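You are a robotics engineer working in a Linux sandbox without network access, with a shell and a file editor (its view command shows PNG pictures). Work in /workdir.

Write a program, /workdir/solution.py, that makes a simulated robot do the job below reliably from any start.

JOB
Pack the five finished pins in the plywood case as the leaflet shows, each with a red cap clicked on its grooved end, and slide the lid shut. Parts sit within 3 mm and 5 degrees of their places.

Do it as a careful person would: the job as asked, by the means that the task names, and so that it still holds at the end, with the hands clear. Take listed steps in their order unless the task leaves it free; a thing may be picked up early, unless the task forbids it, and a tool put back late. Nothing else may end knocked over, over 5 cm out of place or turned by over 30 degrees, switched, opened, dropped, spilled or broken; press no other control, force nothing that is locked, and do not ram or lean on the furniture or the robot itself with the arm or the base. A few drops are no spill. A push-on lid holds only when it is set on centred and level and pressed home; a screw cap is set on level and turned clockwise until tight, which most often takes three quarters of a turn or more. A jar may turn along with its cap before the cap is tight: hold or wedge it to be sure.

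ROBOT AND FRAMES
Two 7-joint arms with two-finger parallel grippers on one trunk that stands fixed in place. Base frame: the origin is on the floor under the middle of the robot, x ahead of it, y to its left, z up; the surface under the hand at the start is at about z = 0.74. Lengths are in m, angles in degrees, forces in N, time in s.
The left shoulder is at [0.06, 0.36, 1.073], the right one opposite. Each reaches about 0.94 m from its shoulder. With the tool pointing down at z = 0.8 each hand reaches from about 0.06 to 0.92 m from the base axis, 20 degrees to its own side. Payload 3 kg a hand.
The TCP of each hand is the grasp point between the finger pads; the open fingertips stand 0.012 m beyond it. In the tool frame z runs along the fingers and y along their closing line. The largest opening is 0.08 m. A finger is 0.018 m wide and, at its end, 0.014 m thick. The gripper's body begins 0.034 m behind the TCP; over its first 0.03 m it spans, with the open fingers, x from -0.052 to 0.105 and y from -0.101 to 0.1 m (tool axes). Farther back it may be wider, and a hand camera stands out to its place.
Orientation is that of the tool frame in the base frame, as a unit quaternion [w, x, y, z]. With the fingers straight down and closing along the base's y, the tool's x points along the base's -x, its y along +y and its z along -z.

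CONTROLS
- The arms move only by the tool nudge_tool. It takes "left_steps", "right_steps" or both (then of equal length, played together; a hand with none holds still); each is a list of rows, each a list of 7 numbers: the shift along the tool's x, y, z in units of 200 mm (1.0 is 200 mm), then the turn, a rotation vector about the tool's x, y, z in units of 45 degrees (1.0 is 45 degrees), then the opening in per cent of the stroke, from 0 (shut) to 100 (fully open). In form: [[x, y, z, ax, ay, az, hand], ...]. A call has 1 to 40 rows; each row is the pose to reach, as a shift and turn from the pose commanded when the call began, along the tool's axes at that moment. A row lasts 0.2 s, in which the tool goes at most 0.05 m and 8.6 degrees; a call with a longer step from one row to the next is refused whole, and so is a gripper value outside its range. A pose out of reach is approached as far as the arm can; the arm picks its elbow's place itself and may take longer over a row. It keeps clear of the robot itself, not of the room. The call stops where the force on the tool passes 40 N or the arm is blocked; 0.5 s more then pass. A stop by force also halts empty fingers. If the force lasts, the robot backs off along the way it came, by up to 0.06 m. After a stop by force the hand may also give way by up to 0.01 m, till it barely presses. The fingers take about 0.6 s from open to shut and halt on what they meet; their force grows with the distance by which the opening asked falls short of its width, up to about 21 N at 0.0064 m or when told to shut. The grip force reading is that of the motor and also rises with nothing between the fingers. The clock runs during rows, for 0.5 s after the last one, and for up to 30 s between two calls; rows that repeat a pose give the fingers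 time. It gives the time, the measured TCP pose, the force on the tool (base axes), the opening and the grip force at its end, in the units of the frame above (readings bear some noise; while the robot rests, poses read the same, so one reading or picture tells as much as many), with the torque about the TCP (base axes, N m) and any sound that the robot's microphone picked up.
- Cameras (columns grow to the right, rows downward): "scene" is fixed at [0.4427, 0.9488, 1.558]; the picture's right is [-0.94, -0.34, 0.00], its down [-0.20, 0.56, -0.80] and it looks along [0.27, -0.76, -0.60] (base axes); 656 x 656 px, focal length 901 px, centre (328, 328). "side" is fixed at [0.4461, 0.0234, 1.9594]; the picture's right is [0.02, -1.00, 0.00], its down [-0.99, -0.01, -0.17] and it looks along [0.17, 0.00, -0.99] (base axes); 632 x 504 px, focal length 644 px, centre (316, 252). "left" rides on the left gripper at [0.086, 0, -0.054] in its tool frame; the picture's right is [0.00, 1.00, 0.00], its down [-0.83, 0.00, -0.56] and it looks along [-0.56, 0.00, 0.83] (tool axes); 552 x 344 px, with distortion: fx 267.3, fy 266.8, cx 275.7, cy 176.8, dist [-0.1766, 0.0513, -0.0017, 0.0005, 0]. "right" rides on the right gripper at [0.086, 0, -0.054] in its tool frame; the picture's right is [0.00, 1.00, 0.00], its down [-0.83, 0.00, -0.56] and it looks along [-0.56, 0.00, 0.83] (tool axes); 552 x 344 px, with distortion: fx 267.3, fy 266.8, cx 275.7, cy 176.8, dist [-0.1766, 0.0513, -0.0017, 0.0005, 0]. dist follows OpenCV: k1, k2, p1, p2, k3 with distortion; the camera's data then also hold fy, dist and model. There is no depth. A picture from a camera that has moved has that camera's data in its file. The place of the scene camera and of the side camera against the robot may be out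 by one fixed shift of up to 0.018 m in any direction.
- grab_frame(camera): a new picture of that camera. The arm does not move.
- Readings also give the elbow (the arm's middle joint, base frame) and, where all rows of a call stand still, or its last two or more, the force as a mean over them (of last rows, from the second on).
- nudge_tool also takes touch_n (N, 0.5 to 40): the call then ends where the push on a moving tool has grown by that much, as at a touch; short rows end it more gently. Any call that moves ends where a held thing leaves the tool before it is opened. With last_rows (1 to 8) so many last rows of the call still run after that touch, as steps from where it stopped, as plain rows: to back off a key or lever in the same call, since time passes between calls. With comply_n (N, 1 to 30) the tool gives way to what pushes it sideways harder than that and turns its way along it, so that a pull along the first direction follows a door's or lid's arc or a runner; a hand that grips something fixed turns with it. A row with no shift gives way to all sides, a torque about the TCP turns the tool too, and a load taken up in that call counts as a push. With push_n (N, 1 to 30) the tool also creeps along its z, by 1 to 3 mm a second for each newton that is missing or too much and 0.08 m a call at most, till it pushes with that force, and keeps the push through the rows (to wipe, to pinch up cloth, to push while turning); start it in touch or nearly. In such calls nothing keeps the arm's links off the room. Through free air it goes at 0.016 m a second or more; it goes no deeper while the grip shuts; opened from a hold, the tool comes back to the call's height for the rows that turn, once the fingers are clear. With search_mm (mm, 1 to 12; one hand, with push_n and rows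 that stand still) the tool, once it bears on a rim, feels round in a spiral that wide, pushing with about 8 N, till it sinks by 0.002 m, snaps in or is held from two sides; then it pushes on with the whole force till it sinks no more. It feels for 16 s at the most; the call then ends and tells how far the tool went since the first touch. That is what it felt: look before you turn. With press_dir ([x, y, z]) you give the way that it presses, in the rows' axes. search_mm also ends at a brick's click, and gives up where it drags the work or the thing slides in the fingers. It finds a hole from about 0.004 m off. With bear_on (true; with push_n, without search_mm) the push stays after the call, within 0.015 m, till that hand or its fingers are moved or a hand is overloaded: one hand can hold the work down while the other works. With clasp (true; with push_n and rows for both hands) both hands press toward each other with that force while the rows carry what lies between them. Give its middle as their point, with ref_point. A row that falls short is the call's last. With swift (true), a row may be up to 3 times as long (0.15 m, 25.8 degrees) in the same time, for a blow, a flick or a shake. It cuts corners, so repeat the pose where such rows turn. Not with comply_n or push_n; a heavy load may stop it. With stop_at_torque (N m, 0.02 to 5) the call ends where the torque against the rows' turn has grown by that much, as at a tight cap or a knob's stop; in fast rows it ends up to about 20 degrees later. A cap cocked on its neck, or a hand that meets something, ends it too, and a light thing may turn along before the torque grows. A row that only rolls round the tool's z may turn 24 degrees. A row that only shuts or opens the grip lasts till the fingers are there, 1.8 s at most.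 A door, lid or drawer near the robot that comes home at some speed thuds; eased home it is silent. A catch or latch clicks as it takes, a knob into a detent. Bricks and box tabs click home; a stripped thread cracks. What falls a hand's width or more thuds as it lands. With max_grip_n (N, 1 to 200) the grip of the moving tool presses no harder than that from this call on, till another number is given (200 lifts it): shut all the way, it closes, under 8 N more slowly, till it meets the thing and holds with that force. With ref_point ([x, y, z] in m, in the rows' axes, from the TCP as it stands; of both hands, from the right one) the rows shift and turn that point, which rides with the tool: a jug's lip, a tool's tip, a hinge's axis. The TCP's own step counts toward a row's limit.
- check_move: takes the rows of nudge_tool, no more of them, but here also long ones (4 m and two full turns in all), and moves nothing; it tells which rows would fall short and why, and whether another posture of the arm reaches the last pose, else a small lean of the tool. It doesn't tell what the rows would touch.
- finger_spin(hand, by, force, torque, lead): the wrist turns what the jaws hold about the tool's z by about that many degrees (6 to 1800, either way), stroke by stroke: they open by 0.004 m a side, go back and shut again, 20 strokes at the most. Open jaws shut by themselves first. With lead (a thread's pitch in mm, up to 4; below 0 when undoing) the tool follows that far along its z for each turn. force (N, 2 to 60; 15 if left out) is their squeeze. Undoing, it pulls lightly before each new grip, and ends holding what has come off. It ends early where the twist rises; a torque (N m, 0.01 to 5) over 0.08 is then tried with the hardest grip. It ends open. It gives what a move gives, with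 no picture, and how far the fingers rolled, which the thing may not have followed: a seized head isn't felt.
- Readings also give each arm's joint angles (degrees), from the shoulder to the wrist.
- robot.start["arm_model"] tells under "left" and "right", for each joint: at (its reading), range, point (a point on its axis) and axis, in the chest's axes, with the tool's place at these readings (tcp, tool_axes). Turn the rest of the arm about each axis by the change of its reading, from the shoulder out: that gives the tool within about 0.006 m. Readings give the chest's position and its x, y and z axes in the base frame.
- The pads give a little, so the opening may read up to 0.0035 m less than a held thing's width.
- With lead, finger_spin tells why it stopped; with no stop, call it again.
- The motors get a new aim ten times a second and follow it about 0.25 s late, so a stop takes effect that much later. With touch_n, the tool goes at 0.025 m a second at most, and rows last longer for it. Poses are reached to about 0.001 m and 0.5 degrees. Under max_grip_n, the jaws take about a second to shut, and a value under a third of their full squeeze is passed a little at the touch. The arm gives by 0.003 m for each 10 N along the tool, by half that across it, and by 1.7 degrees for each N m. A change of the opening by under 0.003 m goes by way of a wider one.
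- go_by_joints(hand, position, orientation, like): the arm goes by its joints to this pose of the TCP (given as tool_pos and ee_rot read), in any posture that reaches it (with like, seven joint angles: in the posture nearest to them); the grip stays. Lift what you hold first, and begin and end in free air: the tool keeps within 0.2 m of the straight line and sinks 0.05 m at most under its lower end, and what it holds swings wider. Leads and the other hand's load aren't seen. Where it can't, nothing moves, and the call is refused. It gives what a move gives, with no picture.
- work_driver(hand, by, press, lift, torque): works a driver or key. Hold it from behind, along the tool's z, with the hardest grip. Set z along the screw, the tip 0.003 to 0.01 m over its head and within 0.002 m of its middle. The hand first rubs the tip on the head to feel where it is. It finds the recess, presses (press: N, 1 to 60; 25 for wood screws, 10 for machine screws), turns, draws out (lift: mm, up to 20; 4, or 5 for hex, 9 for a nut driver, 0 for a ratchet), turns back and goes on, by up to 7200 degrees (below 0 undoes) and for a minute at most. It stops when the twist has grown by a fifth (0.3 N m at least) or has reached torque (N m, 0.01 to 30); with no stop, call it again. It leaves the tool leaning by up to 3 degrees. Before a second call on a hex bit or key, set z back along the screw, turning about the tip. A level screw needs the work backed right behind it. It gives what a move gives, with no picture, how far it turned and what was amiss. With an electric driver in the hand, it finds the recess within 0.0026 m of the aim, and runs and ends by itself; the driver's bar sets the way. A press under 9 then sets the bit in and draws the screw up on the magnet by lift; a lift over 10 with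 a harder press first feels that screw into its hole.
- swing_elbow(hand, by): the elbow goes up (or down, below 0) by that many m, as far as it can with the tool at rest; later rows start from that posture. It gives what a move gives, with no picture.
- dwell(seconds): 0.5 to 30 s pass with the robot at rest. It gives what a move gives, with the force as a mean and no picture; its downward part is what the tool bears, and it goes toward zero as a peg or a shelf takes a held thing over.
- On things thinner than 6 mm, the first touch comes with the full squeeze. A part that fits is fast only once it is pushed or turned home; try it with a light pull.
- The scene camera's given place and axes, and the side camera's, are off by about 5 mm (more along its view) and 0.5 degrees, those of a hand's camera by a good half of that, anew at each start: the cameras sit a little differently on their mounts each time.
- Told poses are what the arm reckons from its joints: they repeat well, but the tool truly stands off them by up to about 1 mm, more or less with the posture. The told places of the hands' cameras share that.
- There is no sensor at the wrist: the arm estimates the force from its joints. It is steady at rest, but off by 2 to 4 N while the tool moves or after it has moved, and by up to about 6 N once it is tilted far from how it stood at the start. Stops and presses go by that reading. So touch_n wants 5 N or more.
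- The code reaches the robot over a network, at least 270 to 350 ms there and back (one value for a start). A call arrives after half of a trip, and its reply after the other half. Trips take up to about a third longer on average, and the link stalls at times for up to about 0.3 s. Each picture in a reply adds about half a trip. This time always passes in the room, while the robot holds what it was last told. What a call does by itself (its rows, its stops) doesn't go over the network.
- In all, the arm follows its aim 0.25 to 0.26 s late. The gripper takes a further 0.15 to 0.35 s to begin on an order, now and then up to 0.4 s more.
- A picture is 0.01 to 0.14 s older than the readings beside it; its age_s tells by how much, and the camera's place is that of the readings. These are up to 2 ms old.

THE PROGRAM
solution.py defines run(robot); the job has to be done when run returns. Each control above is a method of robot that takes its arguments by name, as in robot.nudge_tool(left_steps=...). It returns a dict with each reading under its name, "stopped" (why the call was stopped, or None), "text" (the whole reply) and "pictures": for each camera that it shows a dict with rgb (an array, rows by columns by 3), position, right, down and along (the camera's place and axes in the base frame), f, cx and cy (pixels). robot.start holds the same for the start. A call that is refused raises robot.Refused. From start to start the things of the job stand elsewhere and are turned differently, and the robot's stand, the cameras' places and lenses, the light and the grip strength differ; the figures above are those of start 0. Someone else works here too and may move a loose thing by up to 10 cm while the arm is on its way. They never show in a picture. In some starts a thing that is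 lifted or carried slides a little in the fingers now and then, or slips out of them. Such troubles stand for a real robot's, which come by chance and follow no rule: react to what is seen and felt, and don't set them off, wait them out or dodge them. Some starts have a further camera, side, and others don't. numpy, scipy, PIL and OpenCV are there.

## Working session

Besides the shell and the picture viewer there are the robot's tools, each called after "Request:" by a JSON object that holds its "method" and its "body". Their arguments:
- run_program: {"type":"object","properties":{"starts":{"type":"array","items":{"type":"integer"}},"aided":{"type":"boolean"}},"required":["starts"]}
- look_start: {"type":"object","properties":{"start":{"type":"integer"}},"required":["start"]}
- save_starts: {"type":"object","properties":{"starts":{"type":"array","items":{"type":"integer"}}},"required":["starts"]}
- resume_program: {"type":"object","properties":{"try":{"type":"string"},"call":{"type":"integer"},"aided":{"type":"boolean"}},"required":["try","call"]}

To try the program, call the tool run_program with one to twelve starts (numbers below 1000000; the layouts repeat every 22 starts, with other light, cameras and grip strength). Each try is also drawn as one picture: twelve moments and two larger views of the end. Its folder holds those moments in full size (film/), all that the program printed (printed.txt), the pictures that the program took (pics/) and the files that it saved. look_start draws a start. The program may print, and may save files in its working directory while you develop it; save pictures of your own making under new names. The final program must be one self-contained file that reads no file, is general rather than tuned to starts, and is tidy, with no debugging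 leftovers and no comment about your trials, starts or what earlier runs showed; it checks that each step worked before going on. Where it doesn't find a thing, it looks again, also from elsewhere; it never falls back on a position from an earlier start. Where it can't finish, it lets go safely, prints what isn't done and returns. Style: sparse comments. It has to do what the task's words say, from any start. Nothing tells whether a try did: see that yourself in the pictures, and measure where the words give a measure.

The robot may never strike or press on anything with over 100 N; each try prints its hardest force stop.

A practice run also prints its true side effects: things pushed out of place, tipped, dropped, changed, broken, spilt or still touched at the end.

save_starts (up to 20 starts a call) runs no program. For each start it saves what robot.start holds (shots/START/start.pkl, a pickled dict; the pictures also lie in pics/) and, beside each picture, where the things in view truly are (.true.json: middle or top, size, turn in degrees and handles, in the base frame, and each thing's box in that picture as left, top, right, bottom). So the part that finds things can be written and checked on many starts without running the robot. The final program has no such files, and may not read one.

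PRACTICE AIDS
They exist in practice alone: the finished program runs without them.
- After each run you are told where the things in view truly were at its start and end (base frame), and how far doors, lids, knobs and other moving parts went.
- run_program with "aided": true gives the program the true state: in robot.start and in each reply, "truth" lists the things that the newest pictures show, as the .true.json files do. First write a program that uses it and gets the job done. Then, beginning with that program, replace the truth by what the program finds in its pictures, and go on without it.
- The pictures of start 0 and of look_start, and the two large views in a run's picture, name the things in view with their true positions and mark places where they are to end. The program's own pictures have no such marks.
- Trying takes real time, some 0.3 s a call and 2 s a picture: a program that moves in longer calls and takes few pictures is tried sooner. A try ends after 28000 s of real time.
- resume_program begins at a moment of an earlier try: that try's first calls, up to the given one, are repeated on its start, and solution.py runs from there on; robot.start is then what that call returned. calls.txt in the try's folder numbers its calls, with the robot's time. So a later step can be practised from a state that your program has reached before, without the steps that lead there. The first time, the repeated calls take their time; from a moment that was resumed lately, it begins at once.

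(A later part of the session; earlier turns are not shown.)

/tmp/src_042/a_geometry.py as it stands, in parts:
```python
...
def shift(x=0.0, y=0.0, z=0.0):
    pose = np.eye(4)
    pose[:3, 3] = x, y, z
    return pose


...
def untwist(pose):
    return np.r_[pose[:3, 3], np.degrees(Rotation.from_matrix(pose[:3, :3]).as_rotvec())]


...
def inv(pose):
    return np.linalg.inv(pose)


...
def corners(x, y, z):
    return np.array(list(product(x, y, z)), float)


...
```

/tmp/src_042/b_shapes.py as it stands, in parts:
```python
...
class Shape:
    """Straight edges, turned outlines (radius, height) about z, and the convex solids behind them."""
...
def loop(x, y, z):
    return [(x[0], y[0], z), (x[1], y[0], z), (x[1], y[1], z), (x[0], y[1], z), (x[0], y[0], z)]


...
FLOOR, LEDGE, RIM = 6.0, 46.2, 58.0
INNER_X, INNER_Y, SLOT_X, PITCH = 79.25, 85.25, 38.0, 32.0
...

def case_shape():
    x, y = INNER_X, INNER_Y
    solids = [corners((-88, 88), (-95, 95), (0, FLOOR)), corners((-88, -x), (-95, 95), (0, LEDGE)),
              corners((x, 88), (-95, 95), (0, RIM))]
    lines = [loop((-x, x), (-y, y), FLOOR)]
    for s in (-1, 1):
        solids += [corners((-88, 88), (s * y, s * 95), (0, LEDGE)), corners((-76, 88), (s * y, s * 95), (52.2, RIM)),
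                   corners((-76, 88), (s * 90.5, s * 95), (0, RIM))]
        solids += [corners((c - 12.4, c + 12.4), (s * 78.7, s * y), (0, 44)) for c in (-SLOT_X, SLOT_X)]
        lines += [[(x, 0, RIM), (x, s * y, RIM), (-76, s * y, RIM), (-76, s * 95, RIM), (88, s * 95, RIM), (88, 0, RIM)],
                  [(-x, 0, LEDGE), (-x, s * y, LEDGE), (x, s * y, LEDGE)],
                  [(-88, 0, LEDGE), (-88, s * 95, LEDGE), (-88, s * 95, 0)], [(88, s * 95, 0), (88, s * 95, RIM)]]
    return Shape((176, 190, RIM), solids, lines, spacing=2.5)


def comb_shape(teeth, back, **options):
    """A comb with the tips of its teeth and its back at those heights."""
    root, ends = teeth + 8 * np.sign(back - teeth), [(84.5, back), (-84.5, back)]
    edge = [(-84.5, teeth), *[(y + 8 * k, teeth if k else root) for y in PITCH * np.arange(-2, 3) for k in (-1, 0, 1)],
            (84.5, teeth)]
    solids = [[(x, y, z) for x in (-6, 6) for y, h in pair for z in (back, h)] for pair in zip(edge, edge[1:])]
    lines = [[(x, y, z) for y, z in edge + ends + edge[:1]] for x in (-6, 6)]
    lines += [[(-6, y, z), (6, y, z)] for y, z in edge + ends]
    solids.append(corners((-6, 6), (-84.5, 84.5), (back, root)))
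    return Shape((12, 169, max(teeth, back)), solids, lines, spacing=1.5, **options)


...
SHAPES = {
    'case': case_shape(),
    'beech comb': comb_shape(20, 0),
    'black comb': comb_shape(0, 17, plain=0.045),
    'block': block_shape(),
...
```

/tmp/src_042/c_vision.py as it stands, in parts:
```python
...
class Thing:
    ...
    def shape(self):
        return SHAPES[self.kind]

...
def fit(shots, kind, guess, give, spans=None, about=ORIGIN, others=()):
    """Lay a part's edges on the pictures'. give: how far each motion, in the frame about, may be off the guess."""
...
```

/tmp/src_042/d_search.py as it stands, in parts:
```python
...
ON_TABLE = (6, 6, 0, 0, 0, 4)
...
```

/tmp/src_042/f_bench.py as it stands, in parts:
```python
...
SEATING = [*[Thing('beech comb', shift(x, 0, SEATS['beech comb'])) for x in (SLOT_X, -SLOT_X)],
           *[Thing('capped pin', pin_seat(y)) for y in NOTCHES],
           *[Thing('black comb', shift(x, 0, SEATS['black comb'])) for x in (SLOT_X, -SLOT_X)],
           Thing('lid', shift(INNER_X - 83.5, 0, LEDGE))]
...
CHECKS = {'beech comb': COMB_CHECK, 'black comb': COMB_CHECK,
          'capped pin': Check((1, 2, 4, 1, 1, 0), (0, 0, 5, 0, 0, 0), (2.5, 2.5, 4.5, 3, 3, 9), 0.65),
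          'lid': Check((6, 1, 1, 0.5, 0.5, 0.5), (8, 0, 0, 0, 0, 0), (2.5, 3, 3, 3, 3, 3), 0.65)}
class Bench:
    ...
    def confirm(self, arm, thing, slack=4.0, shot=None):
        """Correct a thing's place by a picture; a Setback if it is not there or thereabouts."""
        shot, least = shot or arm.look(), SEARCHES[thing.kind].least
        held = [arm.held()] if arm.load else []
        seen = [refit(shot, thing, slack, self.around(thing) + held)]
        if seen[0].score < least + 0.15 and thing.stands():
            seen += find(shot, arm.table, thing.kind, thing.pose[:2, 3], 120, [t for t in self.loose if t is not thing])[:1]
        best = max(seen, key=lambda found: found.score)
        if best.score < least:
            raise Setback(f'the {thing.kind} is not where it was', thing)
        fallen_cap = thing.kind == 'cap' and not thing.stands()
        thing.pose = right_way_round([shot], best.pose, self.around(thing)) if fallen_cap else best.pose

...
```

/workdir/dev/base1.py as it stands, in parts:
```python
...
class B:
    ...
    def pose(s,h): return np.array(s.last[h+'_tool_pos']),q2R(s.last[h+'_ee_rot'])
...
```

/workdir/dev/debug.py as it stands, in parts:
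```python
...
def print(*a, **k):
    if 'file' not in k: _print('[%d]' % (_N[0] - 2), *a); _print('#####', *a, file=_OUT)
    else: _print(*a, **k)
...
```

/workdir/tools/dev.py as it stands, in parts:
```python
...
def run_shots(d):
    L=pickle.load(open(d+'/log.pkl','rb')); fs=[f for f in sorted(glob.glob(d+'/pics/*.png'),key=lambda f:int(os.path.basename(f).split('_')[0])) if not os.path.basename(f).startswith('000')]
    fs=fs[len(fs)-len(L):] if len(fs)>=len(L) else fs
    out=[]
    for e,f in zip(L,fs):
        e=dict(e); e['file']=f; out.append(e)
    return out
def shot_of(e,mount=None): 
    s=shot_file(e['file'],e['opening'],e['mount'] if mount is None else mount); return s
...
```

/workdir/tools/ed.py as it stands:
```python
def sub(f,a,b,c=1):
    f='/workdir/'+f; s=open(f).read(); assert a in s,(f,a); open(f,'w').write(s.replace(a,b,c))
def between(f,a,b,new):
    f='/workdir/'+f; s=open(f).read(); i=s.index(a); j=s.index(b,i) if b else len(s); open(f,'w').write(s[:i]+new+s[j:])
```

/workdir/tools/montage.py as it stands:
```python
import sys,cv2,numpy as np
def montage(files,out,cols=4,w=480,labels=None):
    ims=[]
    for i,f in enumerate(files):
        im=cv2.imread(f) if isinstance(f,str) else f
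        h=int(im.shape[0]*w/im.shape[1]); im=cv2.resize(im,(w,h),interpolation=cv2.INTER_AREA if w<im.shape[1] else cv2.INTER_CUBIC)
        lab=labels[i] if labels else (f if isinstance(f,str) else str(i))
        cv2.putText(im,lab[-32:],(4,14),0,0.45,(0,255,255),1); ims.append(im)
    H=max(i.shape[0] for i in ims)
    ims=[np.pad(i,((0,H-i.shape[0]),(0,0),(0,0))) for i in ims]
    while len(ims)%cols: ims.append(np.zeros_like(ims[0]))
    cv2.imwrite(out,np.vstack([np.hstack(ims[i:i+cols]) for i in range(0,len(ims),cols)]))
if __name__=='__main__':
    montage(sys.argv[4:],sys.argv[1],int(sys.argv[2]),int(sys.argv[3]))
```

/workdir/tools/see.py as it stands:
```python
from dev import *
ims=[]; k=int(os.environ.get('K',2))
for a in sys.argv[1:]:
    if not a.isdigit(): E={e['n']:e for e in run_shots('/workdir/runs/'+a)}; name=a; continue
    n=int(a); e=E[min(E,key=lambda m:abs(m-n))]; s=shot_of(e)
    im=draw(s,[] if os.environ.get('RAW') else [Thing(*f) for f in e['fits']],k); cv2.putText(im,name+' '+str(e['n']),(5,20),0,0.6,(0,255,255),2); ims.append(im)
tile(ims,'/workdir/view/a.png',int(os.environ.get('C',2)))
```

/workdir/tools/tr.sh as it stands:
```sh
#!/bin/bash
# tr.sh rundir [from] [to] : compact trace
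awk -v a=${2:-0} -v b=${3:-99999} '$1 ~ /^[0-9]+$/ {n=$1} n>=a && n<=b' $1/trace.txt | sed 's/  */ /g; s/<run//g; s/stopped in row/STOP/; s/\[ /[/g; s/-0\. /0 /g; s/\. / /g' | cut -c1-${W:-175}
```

View /workdir/view/a.png

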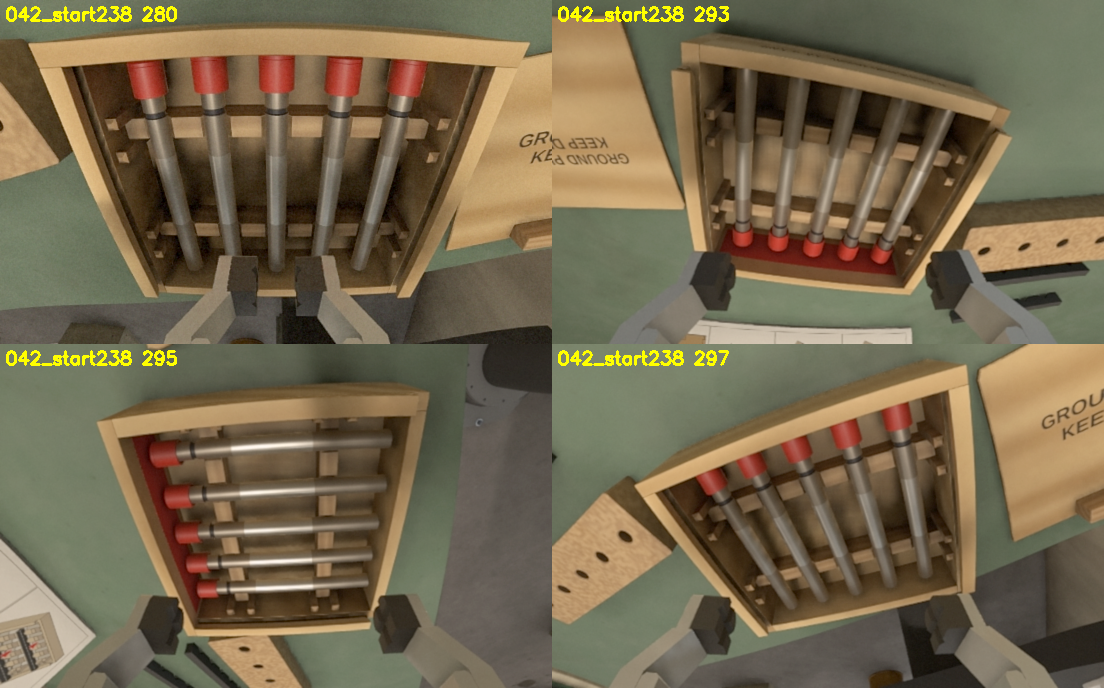

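```bash
cd /workdir; cat > tools/score_stat.py <<'EOF'
import sys,re,collections,numpy as np
S=collections.defaultdict(list)
for r in sys.argv[1:]:
    for line in open(r+'/trace.txt'):
        m=re.match(r'\s+fit (\S+) ([a-z ]+) \[.*\] d \[.*\] ([\d.]+)',line)
        if m:
            w=m[1].split('<'); S[('<'.join(w[:2]) if w[0]!='offset' else w[0]+'<'+w[2],m[2])].append((float(m[3]),r[-3:]))
for k,v in sorted(S.items()):
    v.sort(); print('%-28s %-11s n=%4d med %.2f low'%(*k,len(v),v[len(v)//2][0]),*['%.2f/%s'%x for x in v[:7]])
EOF
python3 tools/score_stat.py runs/042* runs/039* runs/038*; grep -n "least\|Search" src/d_search.py src/d_stray.py | head -30
```

```text
calibrate<calibrate          case        n= 180 med 0.93 low 0.87/239 0.88/107 0.88/222 0.88/225 0.88/240 0.88/240 0.89/109
cap_pin<pack_pin             pin         n= 152 med 0.87 low 0.73/240 0.73/240 0.74/221 0.76/226 0.76/232 0.76/232 0.76/242
check_load<hover             beech comb  n=  60 med 0.76 low 0.59/237 0.67/225 0.67/238 0.67/240 0.69/222 0.69/241 0.70/102
check_load<hover             black comb  n=  61 med 0.84 low 0.76/237 0.77/104 0.77/223 0.77/239 0.77/240 0.79/221 0.80/230
check_load<hover             cap         n= 152 med 0.96 low 0.70/231 0.77/231 0.77/238 0.79/231 0.80/234 0.80/234 0.81/231
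check_load<hover             capped pin  n= 159 med 0.86 low 0.75/241 0.76/225 0.76/236 0.77/106 0.77/224 0.77/224 0.77/226
check_load<hover             lid         n=  36 med 0.90 low 0.83/233 0.85/232 0.86/106 0.86/233 0.87/102 0.87/227 0.87/229
check_load<shut_lid          lid         n=  16 med 0.92 low 0.85/236 0.88/243 0.89/240 0.91/233 0.91/234 0.92/233 0.92/233
claim<hunt                   capped pin  n=   2 med 0.18 low 0.17/230 0.18/230
confirm<bring_case           case        n=  36 med 0.98 low 0.69/233 0.79/233 0.80/233 0.81/233 0.96/220 0.97/103 0.97/104
confirm<check_packed         case        n= 299 med 0.91 low 0.64/224 0.79/222 0.82/235 0.82/240 0.83/230 0.83/231 0.83/235
confirm<grasp                beech comb  n=  70 med 0.88 low 0.10/240 0.20/239 0.80/240 0.80/240 0.81/220 0.81/234 0.82/102
confirm<grasp                black comb  n=  73 med 0.91 low 0.76/221 0.79/240 0.80/227 0.81/107 0.81/109 0.81/230 0.82/230
confirm<grasp                cap         n= 162 med 0.99 low 0.04/103 0.10/225 0.97/220 0.98/220 0.98/226 0.98/236 0.98/239
confirm<grasp                capped pin  n=  12 med 0.76 low 0.64/230 0.66/106 0.68/230 0.72/107 0.72/224 0.76/224 0.76/224
confirm<grasp                case        n=  39 med 0.96 low 0.35/238 0.38/230 0.78/233 0.81/233 0.87/233 0.92/109 0.92/227
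confirm<grasp                lid         n=  37 med 0.90 low 0.65/233 0.66/233 0.70/233 0.73/233 0.76/233 0.85/231 0.87/109
confirm<hover                block       n= 152 med 0.94 low 0.88/234 0.88/235 0.89/234 0.90/226 0.90/234 0.90/235 0.90/239
confirm<hover                case        n= 306 med 0.93 low 0.80/224 0.81/239 0.82/224 0.84/109 0.85/103 0.85/223 0.85/227
confirm<look_round           beech comb  n=   8 med 0.84 low 0.81/240 0.81/240 0.83/240 0.83/240 0.84/240 0.85/240 0.85/240
confirm<look_round           black comb  n=   7 med 0.93 low 0.87/224 0.90/224 0.91/230 0.93/107 0.93/230 0.97/230 0.98/107
confirm<look_round           block       n=  23 med 0.97 low 0.91/224 0.91/238 0.93/224 0.95/107 0.95/230 0.95/238 0.95/238
confirm<look_round           cap         n=   7 med 0.97 low 0.72/103 0.97/103 0.97/103 0.97/224 0.99/103 0.99/224 0.99/238
confirm<look_round           case        n=  23 med 0.90 low 0.82/238 0.86/240 0.87/238 0.88/238 0.88/240 0.89/230 0.89/238
confirm<look_round           lid         n=  17 med 0.95 low 0.88/230 0.89/103 0.90/103 0.90/238 0.93/230 0.93/238 0.95/230
confirm<rake                 beech comb  n=  46 med 0.91 low 0.86/104 0.86/107 0.86/234 0.87/107 0.88/102 0.88/222 0.88/222
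confirm<rake                 black comb  n=  89 med 0.92 low 0.66/240 0.73/109 0.73/230 0.73/239 0.75/230 0.79/232 0.79/241
confirm<shut_lid             case        n=  44 med 0.97 low 0.72/224 0.75/233 0.76/233 0.77/233 0.77/233 0.78/233 0.83/233
draw_pin<pack_pin            capped pin  n= 150 med 0.92 low 0.80/226 0.82/240 0.83/104 0.83/109 0.83/221 0.83/239 0.84/107
find<calibrate               case        n=  64 med 0.91 low 0.27/230 0.29/231 0.29/238 0.31/106 0.74/237 0.77/229 0.78/107
find<collect                 beech comb  n=  66 med 0.85 low 0.18/240 0.25/221 0.26/243 0.32/221 0.32/243 0.33/240 0.78/237
find<collect                 black comb  n=  94 med 0.91 low 0.13/230 0.17/236 0.18/221 0.19/243 0.20/231 0.21/224 0.21/227
find<collect                 block       n=  30 med 0.80 low 0.76/223 0.76/235 0.76/236 0.76/239 0.77/104 0.77/106 0.77/107
find<collect                 cap         n= 153 med 0.99 low 0.30/239 0.49/224 0.62/233 0.84/104 0.86/221 0.86/236 0.92/229
find<collect                 case        n=   6 med 0.89 low 0.74/233 0.88/233 0.89/233 0.89/233 0.89/233 0.93/238
find<collect                 lid         n=  30 med 0.95 low 0.94/104 0.94/222 0.94/240 0.95/103 0.95/109 0.95/220 0.95/221
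find<confirm                 beech comb  n=   7 med 0.13 low 0.10/239 0.12/239 0.12/239 0.13/239 0.13/239 0.14/239 0.90/239
find<confirm                 black comb  n=   5 med 0.66 low 0.21/239 0.42/239 0.66/240 0.73/109 0.73/239
find<confirm                 cap         n=   2 med 1.00 low 0.98/103 1.00/225
find<confirm                 case        n=   3 med 0.53 low 0.45/224 0.53/233 0.76/230
find<confirm                 lid         n=   5 med 0.70 low 0.65/233 0.66/233 0.70/233 0.73/233 0.76/233
hand_over<fetch              beech comb  n=   1 med 0.78 low 0.78/240
hand_over<fetch              black comb  n=   3 med 0.79 low 0.78/107 0.79/107 0.83/238
hunt<account                 beech comb  n=  10 med 0.84 low 0.76/103 0.80/240 0.81/240 0.82/240 0.82/240 0.84/238 0.84/238
hunt<account                 black comb  n=  20 med 0.88 low 0.79/230 0.81/238 0.82/238 0.83/107 0.83/238 0.85/107 0.85/230
hunt<account                 capped pin  n=   5 med 0.74 low 0.73/238 0.74/224 0.74/230 0.77/230 0.81/230
hunt<account                 lid         n=   2 med 0.96 low 0.93/106 0.96/106
offset<claim                 beech comb  n=   6 med 0.42 low 0.00/240 0.00/240 0.18/240 0.42/238 0.48/240 0.78/103
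offset<claim                 black comb  n=  10 med 0.21 low 0.00/107 0.00/107 0.00/238 0.00/238 0.00/238 0.21/240 0.30/238
offset<claim                 capped pin  n=   4 med 0.77 low 0.29/230 0.32/230 0.77/238 0.82/224
offset<claim                 lid         n=   1 med 0.78 low 0.78/106
offset<review                beech comb  n=  59 med 0.81 low 0.71/104 0.73/232 0.74/102 0.74/222 0.75/230 0.75/233 0.75/234
offset<review                black comb  n=  61 med 0.89 low 0.80/230 0.85/226 0.85/233 0.85/239 0.86/102 0.86/106 0.86/220
offset<review                capped pin  n= 661 med 0.86 low 0.60/238 0.63/224 0.65/243 0.66/224 0.66/241 0.68/231 0.68/238
offset<review                lid         n=  29 med 0.89 low 0.83/224 0.84/107 0.84/222 0.85/226 0.86/240 0.87/237 0.87/243
offset<shut_lid              lid         n=  36 med 0.91 low 0.79/233 0.80/233 0.80/233 0.80/233 0.80/240 0.81/233 0.82/233
src/d_search.py:57:Search = namedtuple('Search', 'tint size yaws least')
src/d_search.py:59:    'case': Search('wood', (176, 190, 50), range(-56, 57, 4), 0.6),
src/d_search.py:60:    'lid': Search('wood', (167, 179, 4), range(-60, 61, 4), 0.65),
src/d_search.py:61:    'block': Search('wood', (70, 230, 32), range(-60, 61, 4), 0.6),
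src/d_search.py:62:    'beech comb': Search('wood', (12, 169, 15), range(-90, 90, 3), 0.55),
src/d_search.py:63:    'black comb': Search('black', (12, 169, 17), range(-90, 90, 3), 0.58),
src/d_search.py:64:    'cap': Search('red', (15, 15, 18), (0,), 0.75),
src/d_search.py:65:    'capped pin': Search('red', None, None, 0.55),
src/d_search.py:82:        if thing.score > search.least:
```

```bash
cd /workdir; ./py - <<'EOF'
from ed import *
sub('src/d_search.py', "range(-60, 61, 4), 0.65),", "range(-60, 61, 4), 0.58),")
sub('src/f_bench.py', "if seen[0].score < least + 0.15 and", "if seen[0].score < least + 0.2 and")
sub('src/f_bench.py', "(2.5, 2.5, 4.5, 3, 3, 9), 0.65),", "(2.5, 2.5, 4.5, 3, 3, 9), 0.55),")
EOF
cat src/d_search.py | sed -n 50,90p; ./py tools/snap.py 042_start233 300; tools/build.sh dev/x_resume.py
```

```text
def covers(pose, size, points, margin):
    """Whether any of the points lies over a footprint grown by the margin."""
    return bool((np.abs(apply(inv(pose), points)[..., :2]) < np.array(size[:2]) / 2 + margin).all(-1).any())


Search = namedtuple('Search', 'tint size yaws least')
SEARCHES = {
    'case': Search('wood', (176, 190, 50), range(-56, 57, 4), 0.6),
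    'lid': Search('wood', (167, 179, 4), range(-60, 61, 4), 0.58),
    'block': Search('wood', (70, 230, 32), range(-60, 61, 4), 0.6),
    'beech comb': Search('wood', (12, 169, 15), range(-90, 90, 3), 0.55),
    'black comb': Search('black', (12, 169, 17), range(-90, 90, 3), 0.58),
    'cap': Search('red', (15, 15, 18), (0,), 0.75),
    'capped pin': Search('red', None, None, 0.55),
}
ON_TABLE = (6, 6, 0, 0, 0, 4)


def find(shot, table, kind, middle, radius, others=()):
    """The things of a kind that stand on the table within the radius, best first."""
    search, found = SEARCHES[kind], []
    spans = (3, 3, 0, 0, 0, 0) if kind == 'cap' else (4, 5, 0, 0, 0, 2)
    give = ON_TABLE if kind != 'cap' else (6, 6, 0, 0, 0, 0)
    for guess in rectangles(shot, tinted(shot, table, search.tint), search.size, middle, radius, search.yaws)[:9]:
        place = guess[:3, 3]
        if not (500 < place[0] < 1000) or any(covers(t.pose, t.shape.size, place, 3) for t in [*others, *found]):
            continue
        if shot.sees(apply(guess, SHAPES[kind].cloud), others).mean() < 0.6:
            continue
        thing = fit([shot], kind, guess, give, spans, others=others)
        if thing.score > search.least:
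            found.append(thing)
    return sorted(found, key=lambda thing: -thing.score)


2027 solution.py
```

Request:
{"method": "resume_program", "body": {"try": "042_start233", "call": 300}}

```text
start 233: the program ran to its end; ended at 748 s after 47 calls; force stops 0; side effects: none; picture: runs/043_start233/film.png
truly, at the start (base frame, m): plywood case middle [0.787, -0.019, 0.769], turned -121.0 degrees; beech comb middle [0.882, -0.287, 0.75], turned -87.0 degrees; black comb middle [0.802, 0.249, 0.748], turned -77.0 degrees; beech comb middle [0.81, -0.294, 0.75], turned -78.0 degrees; black comb middle [0.861, 0.258, 0.748], turned -96.0 degrees; finished steel pin middle [0.717, 0.364, 0.823], turned -94.0 degrees; finished steel pin middle [0.714, 0.319, 0.823], turned -94.0 degrees; finished steel pin middle [0.711, 0.274, 0.823], turned -94.0 degrees; finished steel pin middle [0.709, 0.229, 0.823], turned -94.0 degrees; finished steel pin middle [0.706, 0.184, 0.823], turned -94.0 degrees; sliding plywood lid middle [0.683, -0.371, 0.752], turned -93.0 degrees; red end cap middle [0.589, 0.315, 0.749], turned -55.0 degrees; red end cap middle [0.569, 0.261, 0.749], turned -99.0 degrees; red end cap middle [0.568, 0.181, 0.749], turned -84.0 degrees; red end cap middle [0.622, 0.097, 0.749], turned -92.0 degrees; red end cap middle [0.635, 0.133, 0.749], turned -65.0 degrees
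truly, at the end (base frame, m): plywood case middle [0.786, -0.02, 0.769], turned -121.0 degrees; beech comb middle [0.753, -0.001, 0.756], turned -121.0 degrees; black comb middle [0.818, -0.04, 0.775], turned -121.0 degrees; beech comb middle [0.818, -0.04, 0.756], turned -121.0 degrees; black comb middle [0.753, -0.001, 0.775], turned -121.0 degrees; finished steel pin middle [0.818, 0.035, 0.766], turned -121.0 degrees; finished steel pin middle [0.751, -0.075, 0.766], turned -121.0 degrees; finished steel pin middle [0.802, 0.007, 0.766], turned -121.0 degrees; finished steel pin middle [0.769, -0.048, 0.766], turned -121.0 degrees; finished steel pin middle [0.786, -0.021, 0.766], turned -121.0 degrees; sliding plywood lid middle [0.782, -0.017, 0.798], turned -121.0 degrees; red end cap middle [0.861, -0.029, 0.766], turned 59.0 degrees; red end cap middle [0.877, -0.001, 0.766], turned -121.0 degrees; red end cap middle [0.81, -0.11, 0.766], turned -121.0 degrees; red end cap middle [0.828, -0.084, 0.766], turned 59.0 degrees; red end cap middle [0.845, -0.056, 0.766], turned -121.0 degrees
[325] Setback: not all is in its place after the lid was let go.
```

```bash
cd /workdir; W=170 tools/tr.sh runs/043_start233 309 350 | cut -c1-150; K=1 C=2 ./py tools/see.py 043_start233 319 325;  cp view/a.png view/b.png; RAW=1 K=1 C=2 ./py tools/see.py 043_start233 319 325; cp view/a.png view/c.png; python3 tools/montage.py view/a.png 1 1400 view/b.png view/c.png
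```

```text
309 LOOK r hover<shut_lid drift [0.1 0.2 -0.2]
 fit check_load<hover<shut_lid lid [745.5 -48.5 107.9 0.5 -0.4 0.2] d [0.9 0.7 -1.6 0.2 -0.5 0.2] 0.86 
 fit confirm<hover<shut_lid case [677.3 -48 0 0 0 0.1] d [-2.5 0.2 0 0 0 -0.2] 0.92 
310 658.4 r shut_lid [440.5 -47.7 79.6] yaw 90.0 [-0.6 2.1] w 15.5 F [0.1 -0.5 -1.4] q 32 19 6 137 -3 26 -49 
311 LOOK r shut_lid drift [0.2 -0.1 -0.2]
 fit check_load<shut_lid lid [510.8 -48.8 59.2 -0.3 1.9 -0.1] d [-0.2 0 0 0.1 0.2 0 ] 0.91 
312 663.1 r shut_lid [441 -46.9 69.6] yaw 90.5 [0 1.6] w 15.5 F [-0.2 -0.1 -0.8] q 32 20 6 137 -3 24 -50 
313 666.0 r shut_lid [488.4 -47.5 67.6] yaw 90.2 [-0.6 2 ] w 15.8 F [-0.5 -0.6 -1 ] q 30 25 6 129 -4 28 -52 
314 667.4 r shut_lid [488.5 -47.7 64.5] yaw 90.2 [-0.3 1.1] w 20.8 F [-0.7 0 -0.5] q 30 25 5 130 -4 26 -51 
315 673.2 r shut_lid [609.7 -47 64.1] yaw 90.6 [-0.7 0.4] w 21.0 F [-2.3 0.6 -0.4] q 27 37 3 107 -4 36 -58 
316 674.6 r set_jaws<let_go<shut_lid [610.5 -47.2 64 ] yaw 90.6 [-0.7 0.4] w 31.9 F [0.4 0.3 -1.6] q 27 37 3 107 -4 36 -58 
317 676.7 r let_go<shut_lid [610.8 -46.2 134.1] yaw 90.6 [-0.7 0.4] w 31.9 F [1 -0.4 -0.9] q 26 29 4 108 -3 44 -59 
318 LOOK r check_packed<shut_lid drift [0.4 0.2 0 ]
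 fit confirm<check_packed<shut_lid case [684 -48.2 0 0 0 0.3] d [1.7 -0.2 0 0 0 0.2] 0.98 
 fit offset<sits<review lid [678.3 -48.3 47.2 -0.1 -0.3 0.1] d [-1.5 -0.1 1 -0.1 -0.3 -0.1] 0.88 
319 679.7 r travel<go<push_home [608.4 -48.3 94.4] yaw 90.3 [0.1 0.1] w 39.9 F [-0.4 -0.3 1.4] q 26 33 4 109 -3 38 -59 
320 681.8 r push_home [608.5 -49 66.2] yaw 90.3 [0.1 0.1] w 39.9 F [0.3 1.2 -1 ] q 26 36 4 108 -4 35 -58 
321 683.2 r set_jaws<push_home [608.6 -48.5 66.3] yaw 89.8 [0.1 0.1] w 15.8 F [0.5 -0.3 -1 ] q 26 36 4 108 -4 35 -58 
322 688.0 r push_home [720.7 19.3 66.6] yaw 58.9 [0 -0.] w 15.5 F [-3.1 -2.3 -0.5] q 31 59 -2 67 2 55 -30 
323 689.5 r set_jaws<let_go<push_home [720.8 19.4 66.7] yaw 58.9 [0 -0.] w 31.5 F [-0.2 -1.4 -1.3] q 31 58 -2 67 2 55 -30 
324 691.5 r let_go<push_home [721.1 19.8 135.8] yaw 58.9 [0 -0.] w 31.5 F [1.3 -1 -0.7] q 31 52 -2 68 1 60 -30 
325 LOOK r check_packed<push_home drift [0.4 -0.2 -0.1]
 fit confirm<check_packed<push_home case [788.8 -19.8 0 0 0 -31 ] d [2 1 0 0 0 -0.] 0.90 
##### Setback: not all is in its place after the lid was let go.
326 694.0 r set_jaws<let_go<draw_back [721.1 19.8 135.8] yaw 58.9 [0 -0.] w 31.5 F [1.3 0.1 -1.3] q 31 52 -2 68 1 60 -30 
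327 695.6 r let_go<draw_back [720.7 19.7 166.4] yaw 58.9 [0 -0.] w 31.5 F [-0.8 0.3 -0.8] q 31 50 -1 67 1 63 -30 
328 697.2 r rise<draw_back [720.4 19.7 225.2] yaw 58.9 [0 -0.] w 31.5 F [0.1 -0.1 -1.2] q 31 46 -1 65 1 69 -29 
329 700.4 r travel<go<view [801.3 -329.7 259.5] yaw 90.0 [0.2 -0.1] w 79.8 F [-0.4 -0.2 0 ] q 3 40 -2 71 1 69 -88 
330 LOOK r view<survey<doubt drift [0.2 -0.2 -0.3]
 fit find<collect<survey case [785.4 -20.4 0 0 0 -31.3] d [1 -4.6 0 0 0 0.7] 0.67 
 SNAP 330 hunt lid
331 705.7 r travel<park<go [500.8 -480.9 310.4] yaw 0.2 [-0.3 0 ] w 79.8 F [0.3 -0.7 -1.3] q 2 -15 -16 138 -5 57 -12 
332 709.9 l travel<go<look_round [729.1 -16.5 257.9] yaw 0.0 [0.1 0 ] w 79.8 F [-0.3 0.3 -1.8] q 33 47 -6 58 4 75 28 
333 LOOK l look_round<hunt<account drift [-0.3 0.1 -0.1]
334 714.1 l travel<go<look_round [767.8 38.2 259.8] yaw -74.8 [0.1 -0.1] w 79.8 F [-2.1 0.5 -0.1] q 22 51 5 52 -4 78 -49 
335 LOOK l look_round<hunt<account drift [-0.2 1.3 -0.2]
336 718.7 l travel<go<look_round [749.7 48.8 260.3] yaw -149.7 [0.2 -0.2] w 79.8 F [-1 0.7 -1.7] q 14 45 17 64 -13 73 -120 
337 LOOK l look_round<hunt<account drift [0.9 1.7 0 ]
 fit confirm<look_round<hunt case [786.8 -21.1 0 0 0 -31.1] d [1.5 0.2 0 0 0 0.2] 0.76 
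 fit find<confirm<look_round case [786.8 -21.1 0 0 0 -31.1] d [-2.5 -1.8 0 0 0 0.9] 0.73 
 STRAY lid [785.2 -17.6 770 ] found 7s
 fit hunt<account lid [784.4 -17.2 45.1 0.3 -0.4 -30.9] d [0 0 0 0 0 0.] 0.80 
338 733.2 l travel<go<look_round [752.5 -16.4 134.8] yaw -0.1 [0 0.3] w 79.8 F [-2.4 0.9 -1.4] q 31 61 -5 52 5 67 27 
339 LOOK l look_round<hunt<account drift [-0.2 0 -0.1]
340 737.3 l travel<go<look_round [769.9 14.9 135.3] yaw -74.9 [0 -0.3] w 79.8 F [-0.7 0.5 -0.6] q 23 60 6 53 -6 67 -47 
341 LOOK l look_round<hunt<account drift [-0.2 1.2 -0.3]
342 741.6 l travel<go<look_round [759.4 21.4 134.3] yaw -149.7 [-0.2 -0.3] w 79.8 F [-1.6 0.6 -0.8] q 17 57 15 61 -14 64 -118 
343 LOOK l look_round<hunt<account drift [0.8 1.3 -0.2]
 fit confirm<look_round<hunt case [786.3 -20 0 0 0 -31.8] d [-1 0.6 0 0 0 -0.7] 0.75 
 fit find<confirm<look_round case [787.2 -21.2 0 0 0 -31.2] d [0.4 2.1 0 0 0 0.8] 0.66 
 fit offset<sits<claim lid [783.1 -18.4 46.3 0.3 -0.1 -31.3] d [0.7 -0.4 0.1 0.3 -0.1 0.5] 0.69 
344 745.0 l set_jaws<let_go<draw_back [759.4 21.5 134.3] yaw -149.7 [-0.2 -0.3] w 79.8 F [-1.8 0.9 -0.6] q 17 57 15 61 -14 64 -118 
345 746.6 l let_go<draw_back<finish [759.5 20.8 164.5] yaw -149.7 [-0.2 -0.3] w 79.8 F [-0.9 -0.8 -1.7] q 17 55 16 60 -14 66 -118 
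346 748.3 l rise<draw_back<finish [759.6 21.4 225.1] yaw -150.2 [-0.1 0 ] w 79.8 F [-0.4 1.6 -0.9] q 17 52 16 56 -14 73 -119 
```

View /workdir/view/a.png

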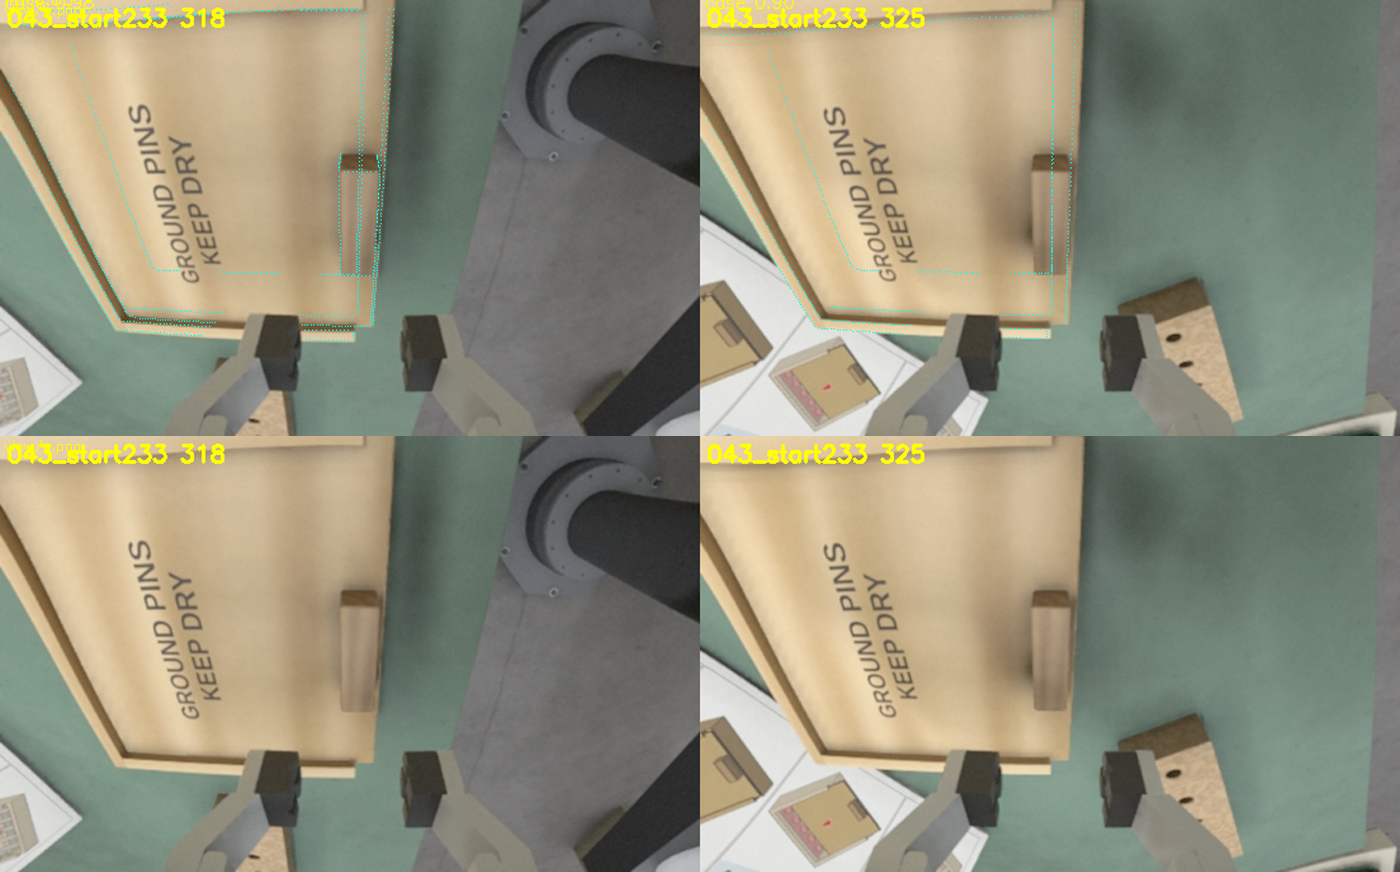

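```bash
cd /workdir; ./py - <<'EOF'
from ed import *
between('src/b_shapes.py', "def case_shape():", "def comb_shape(", '''def case_shape(rim_only=False):
    x, y = INNER_X, INNER_Y
    solids = [corners((-88, 88), (-95, 95), (0, FLOOR)), corners((-88, -x), (-95, 95), (0, LEDGE)),
              corners((x, 88), (-95, 95), (0, RIM))]
    rim, lower = [], [loop((-x, x), (-y, y), FLOOR)]
    for s in (-1, 1):
        solids += [corners((-88, 88), (s * y, s * 95), (0, LEDGE)), corners((-76, 88), (s * y, s * 95), (52.2, RIM)),
                   corners((-76, 88), (s * 90.5, s * 95), (0, RIM))]
        solids += [corners((c - 12.4, c + 12.4), (s * 78.7, s * y), (0, 44)) for c in (-SLOT_X, SLOT_X)]
        rim.append([(x, 0, RIM), (x, s * y, RIM), (-76, s * y, RIM), (-76, s * 95, RIM), (88, s * 95, RIM), (88, 0, RIM)])
        lower += [[(-x, 0, LEDGE), (-x, s * y, LEDGE), (x, s * y, LEDGE)],
                  [(-88, 0, LEDGE), (-88, s * 95, LEDGE), (-88, s * 95, 0)], [(88, s * 95, 0), (88, s * 95, RIM)]]
    return Shape((176, 190, RIM), solids, rim if rim_only else rim + lower, spacing=2.5)


''')
sub('src/b_shapes.py', "    'case': case_shape(),\n", "    'case': case_shape(),\n    'rim': case_shape(rim_only=True),\n")
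EOF
cat > /tmp/rim.py <<'EOF'
from dev import *
import glob
for r in sorted(glob.glob('/workdir/runs/03[89]*')+glob.glob('/workdir/runs/04[1-3]*')):
    if not os.path.exists(r+'/log.pkl'): continue
    for e in run_shots(r):
        if not (e['where'].startswith('check_packed<shut_lid') or e['where'].startswith('check_packed<push') or (r.endswith('043_start233') and e['n']>330)): continue
        s=shot_of(e); case=[p for k,p,_ in e['state']['loose'] if k=='case'][0]
        out=[]
        for dx,dy in ((0,0),(5,0),(-5,3)):
            rim=fit([s],'rim',case@shift(dx,dy),ON_TABLE,(8,6,0,0,0,2))
            part=SEATING[-1]; ch=CHECKS['lid']; seat=rim.pose@part.pose; mid=part.shape.middle
            seen=fit([s],'lid',seat,ch.give,ch.spans,mid,[Thing('case',rim.pose)])
            out.append('rim %.1f %.1f (%.2f) lid %.1f (%.2f)'%(*untwist(inv(case)@rim.pose)[:2],rim.score,untwist(inv(seat@mid)@seen.pose@mid)[0],seen.score))
        print(r[-12:],e['n'],' | '.join(out))
EOF
./py /tmp/rim.py
```

```text
038_start102 351 rim -0.6 0.5 (0.99) lid 0.1 (0.93) | rim -0.6 0.5 (0.99) lid 0.1 (0.94) | rim -0.6 0.5 (0.99) lid 0.1 (0.94)
038_start103 374 rim 1.2 -1.1 (0.99) lid -0.2 (0.91) | rim 1.2 -1.1 (0.99) lid -0.2 (0.91) | rim -7.2 -1.0 (0.93) lid 8.1 (0.87)
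038_start104 306 rim -0.2 -0.1 (0.97) lid -0.6 (0.91) | rim -0.2 -0.1 (0.97) lid -0.6 (0.91) | rim -0.2 -0.1 (0.97) lid -0.6 (0.91)
038_start106 365 rim 0.7 0.9 (0.99) lid -0.0 (0.90) | rim 0.7 0.9 (0.99) lid -0.0 (0.90) | rim 0.7 0.9 (0.99) lid -0.0 (0.90)
038_start107 438 rim -0.5 0.3 (0.99) lid -0.0 (0.84) | rim -0.5 0.3 (0.99) lid -0.0 (0.84) | rim -0.5 0.3 (0.99) lid 0.0 (0.84)
038_start109 307 rim -0.7 0.7 (0.97) lid -0.1 (0.88) | rim -0.7 0.7 (0.97) lid -0.1 (0.88) | rim -0.8 0.7 (0.97) lid -0.1 (0.88)
039_start220 313 rim -0.6 0.5 (0.98) lid -0.6 (0.90) | rim -0.6 0.5 (0.98) lid -0.6 (0.90) | rim -0.6 0.5 (0.98) lid -0.6 (0.90)
039_start221 305 rim 0.4 -1.6 (1.00) lid 0.1 (0.93) | rim 0.4 -1.6 (1.00) lid 0.0 (0.93) | rim -8.0 -1.5 (0.94) lid 8.4 (0.91)
039_start222 328 rim -0.7 -0.8 (0.99) lid -0.1 (0.84) | rim -0.7 -0.8 (0.99) lid -0.1 (0.84) | rim -0.7 -0.8 (0.99) lid -0.1 (0.84)
039_start223 305 rim 0.1 0.5 (0.99) lid -0.1 (0.90) | rim 0.1 0.5 (0.99) lid -0.1 (0.90) | rim 0.1 0.5 (0.99) lid -0.1 (0.90)
039_start224 379 rim -8.8 -1.0 (0.77) lid 7.4 (0.71) | rim -0.2 -1.0 (0.57) lid -1.2 (0.84) | rim -8.8 -1.0 (0.77) lid 7.4 (0.71)
039_start225 321 rim -1.1 -0.6 (1.00) lid -0.3 (0.89) | rim -1.1 -0.6 (1.00) lid -0.3 (0.89) | rim -1.1 -0.6 (1.00) lid -0.3 (0.89)
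039_start226 311 rim 0.6 -0.1 (1.00) lid 0.0 (0.86) | rim 0.6 -0.1 (1.00) lid 0.0 (0.86) | rim 0.6 -0.1 (1.00) lid 0.0 (0.85)
039_start227 309 rim 1.3 1.2 (0.99) lid -0.0 (0.88) | rim 1.3 1.2 (0.99) lid -0.0 (0.88) | rim -7.4 1.0 (0.93) lid 8.6 (0.84)
039_start228 301 rim 0.8 0.5 (1.00) lid -0.7 (0.90) | rim 0.8 0.5 (1.00) lid -0.7 (0.90) | rim 0.8 0.5 (1.00) lid -0.7 (0.90)
039_start229 309 rim -1.3 -0.3 (0.99) lid -0.6 (0.89) | rim -1.3 -0.3 (0.99) lid -0.6 (0.89) | rim -1.3 -0.3 (0.99) lid -0.6 (0.89)
039_start230 420 rim 0.3 1.6 (0.99) lid -0.1 (0.89) | rim 0.3 1.6 (0.99) lid -0.1 (0.89) | rim 0.3 1.6 (0.99) lid -0.1 (0.89)
039_start231 305 rim 0.6 -1.3 (0.98) lid -0.2 (0.91) | rim 0.6 -1.3 (0.98) lid -0.2 (0.91) | rim -8.1 -1.3 (0.94) lid 8.5 (0.87)
041_start224 385 rim -0.5 -1.0 (1.00) lid -0.2 (0.91) | rim -0.5 -1.0 (1.00) lid -0.2 (0.91) | rim -0.5 -1.0 (1.00) lid -0.2 (0.91)
042_start232 314 rim -1.8 -0.7 (0.99) lid -0.4 (0.90) | rim -1.8 -0.7 (0.99) lid -0.4 (0.90) | rim -1.8 -0.7 (0.99) lid -0.4 (0.90)
042_start234 338 rim -1.4 -0.7 (0.98) lid 0.2 (0.91) | rim -1.4 -0.7 (0.98) lid 0.2 (0.91) | rim -1.4 -0.7 (0.98) lid 0.2 (0.91)
042_start235 312 rim -2.1 -1.5 (1.00) lid 0.0 (0.89) | rim -2.1 -1.5 (1.00) lid 0.0 (0.89) | rim -2.1 -1.5 (1.00) lid 0.0 (0.89)
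042_start236 342 rim -2.2 0.5 (0.97) lid -0.3 (0.93) | rim -2.2 0.5 (0.97) lid -0.3 (0.93) | rim -2.2 0.5 (0.97) lid -0.3 (0.93)
042_start237 310 rim -1.7 0.1 (0.96) lid -0.4 (0.87) | rim -1.7 0.1 (0.96) lid -0.4 (0.87) | rim -1.7 0.1 (0.96) lid -0.4 (0.87)
042_start238 474 rim -2.7 1.0 (0.96) lid -0.2 (0.89) | rim -2.6 1.0 (0.96) lid -0.2 (0.89) | rim -2.7 1.0 (0.96) lid -0.2 (0.89)
042_start239 328 rim -2.2 -0.4 (1.00) lid -0.3 (0.90) | rim -2.2 -0.4 (1.00) lid -0.3 (0.90) | rim -2.3 -0.4 (1.00) lid -0.3 (0.90)
042_start240 427 rim -0.8 0.4 (0.93) lid 0.2 (0.84) | rim -0.7 0.4 (0.93) lid 0.2 (0.84) | rim -9.3 0.3 (0.92) lid 8.8 (0.84)
042_start241 345 rim -2.3 -0.1 (0.97) lid -0.2 (0.89) | rim -2.3 -0.1 (0.97) lid -0.2 (0.89) | rim -2.3 -0.1 (0.97) lid -0.2 (0.89)
042_start242 318 rim -2.3 -0.2 (0.99) lid -0.5 (0.88) | rim -2.2 -0.2 (0.99) lid -0.5 (0.88) | rim -2.3 -0.2 (0.99) lid -0.5 (0.88)
042_start243 318 rim -3.0 -0.2 (1.00) lid 0.3 (0.87) | rim -3.0 -0.2 (1.00) lid 0.3 (0.87) | rim -3.0 -0.2 (1.00) lid 0.3 (0.87)
043_start233 318 rim 1.7 -0.2 (0.98) lid -1.5 (0.88) | rim 1.7 -0.2 (0.98) lid -1.5 (0.88) | rim -6.8 -0.2 (0.94) lid 6.9 (0.84)
043_start233 325 rim -6.7 -1.4 (0.92) lid 6.1 (0.90) | rim 2.0 -1.5 (0.93) lid -2.5 (0.92) | rim -6.7 -1.4 (0.92) lid 6.1 (0.90)
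043_start233 333 rim 1.5 0.1 (0.98) lid -0.1 (0.77) | rim 1.5 0.1 (0.98) lid -0.1 (0.77) | rim 1.5 0.1 (0.98) lid -0.1 (0.77)
043_start233 335 rim 1.4 0.3 (0.99) lid 0.0 (0.78) | rim 1.4 0.3 (0.99) lid 0.0 (0.78) | rim 1.3 0.3 (0.99) lid 0.1 (0.77)
043_start233 337 rim 1.8 0.5 (0.99) lid -0.1 (0.89) | rim 1.8 0.5 (0.99) lid -0.2 (0.89) | rim 1.8 0.5 (0.99) lid -0.2 (0.89)
043_start233 339 rim 0.4 0.1 (0.97) lid -0.5 (0.72) | rim 0.4 0.1 (0.97) lid -0.6 (0.72) | rim 0.3 0.1 (0.97) lid -0.6 (0.72)
043_start233 341 rim 0.6 0.1 (0.99) lid -1.6 (0.76) | rim 0.7 0.1 (0.99) lid -1.6 (0.76) | rim 0.6 0.1 (0.99) lid -1.6 (0.76)
043_start233 343 rim 0.1 -0.0 (1.00) lid -0.4 (0.87) | rim 0.1 -0.0 (1.00) lid -0.4 (0.87) | rim 0.1 -0.0 (1.00) lid -0.4 (0.87)
```

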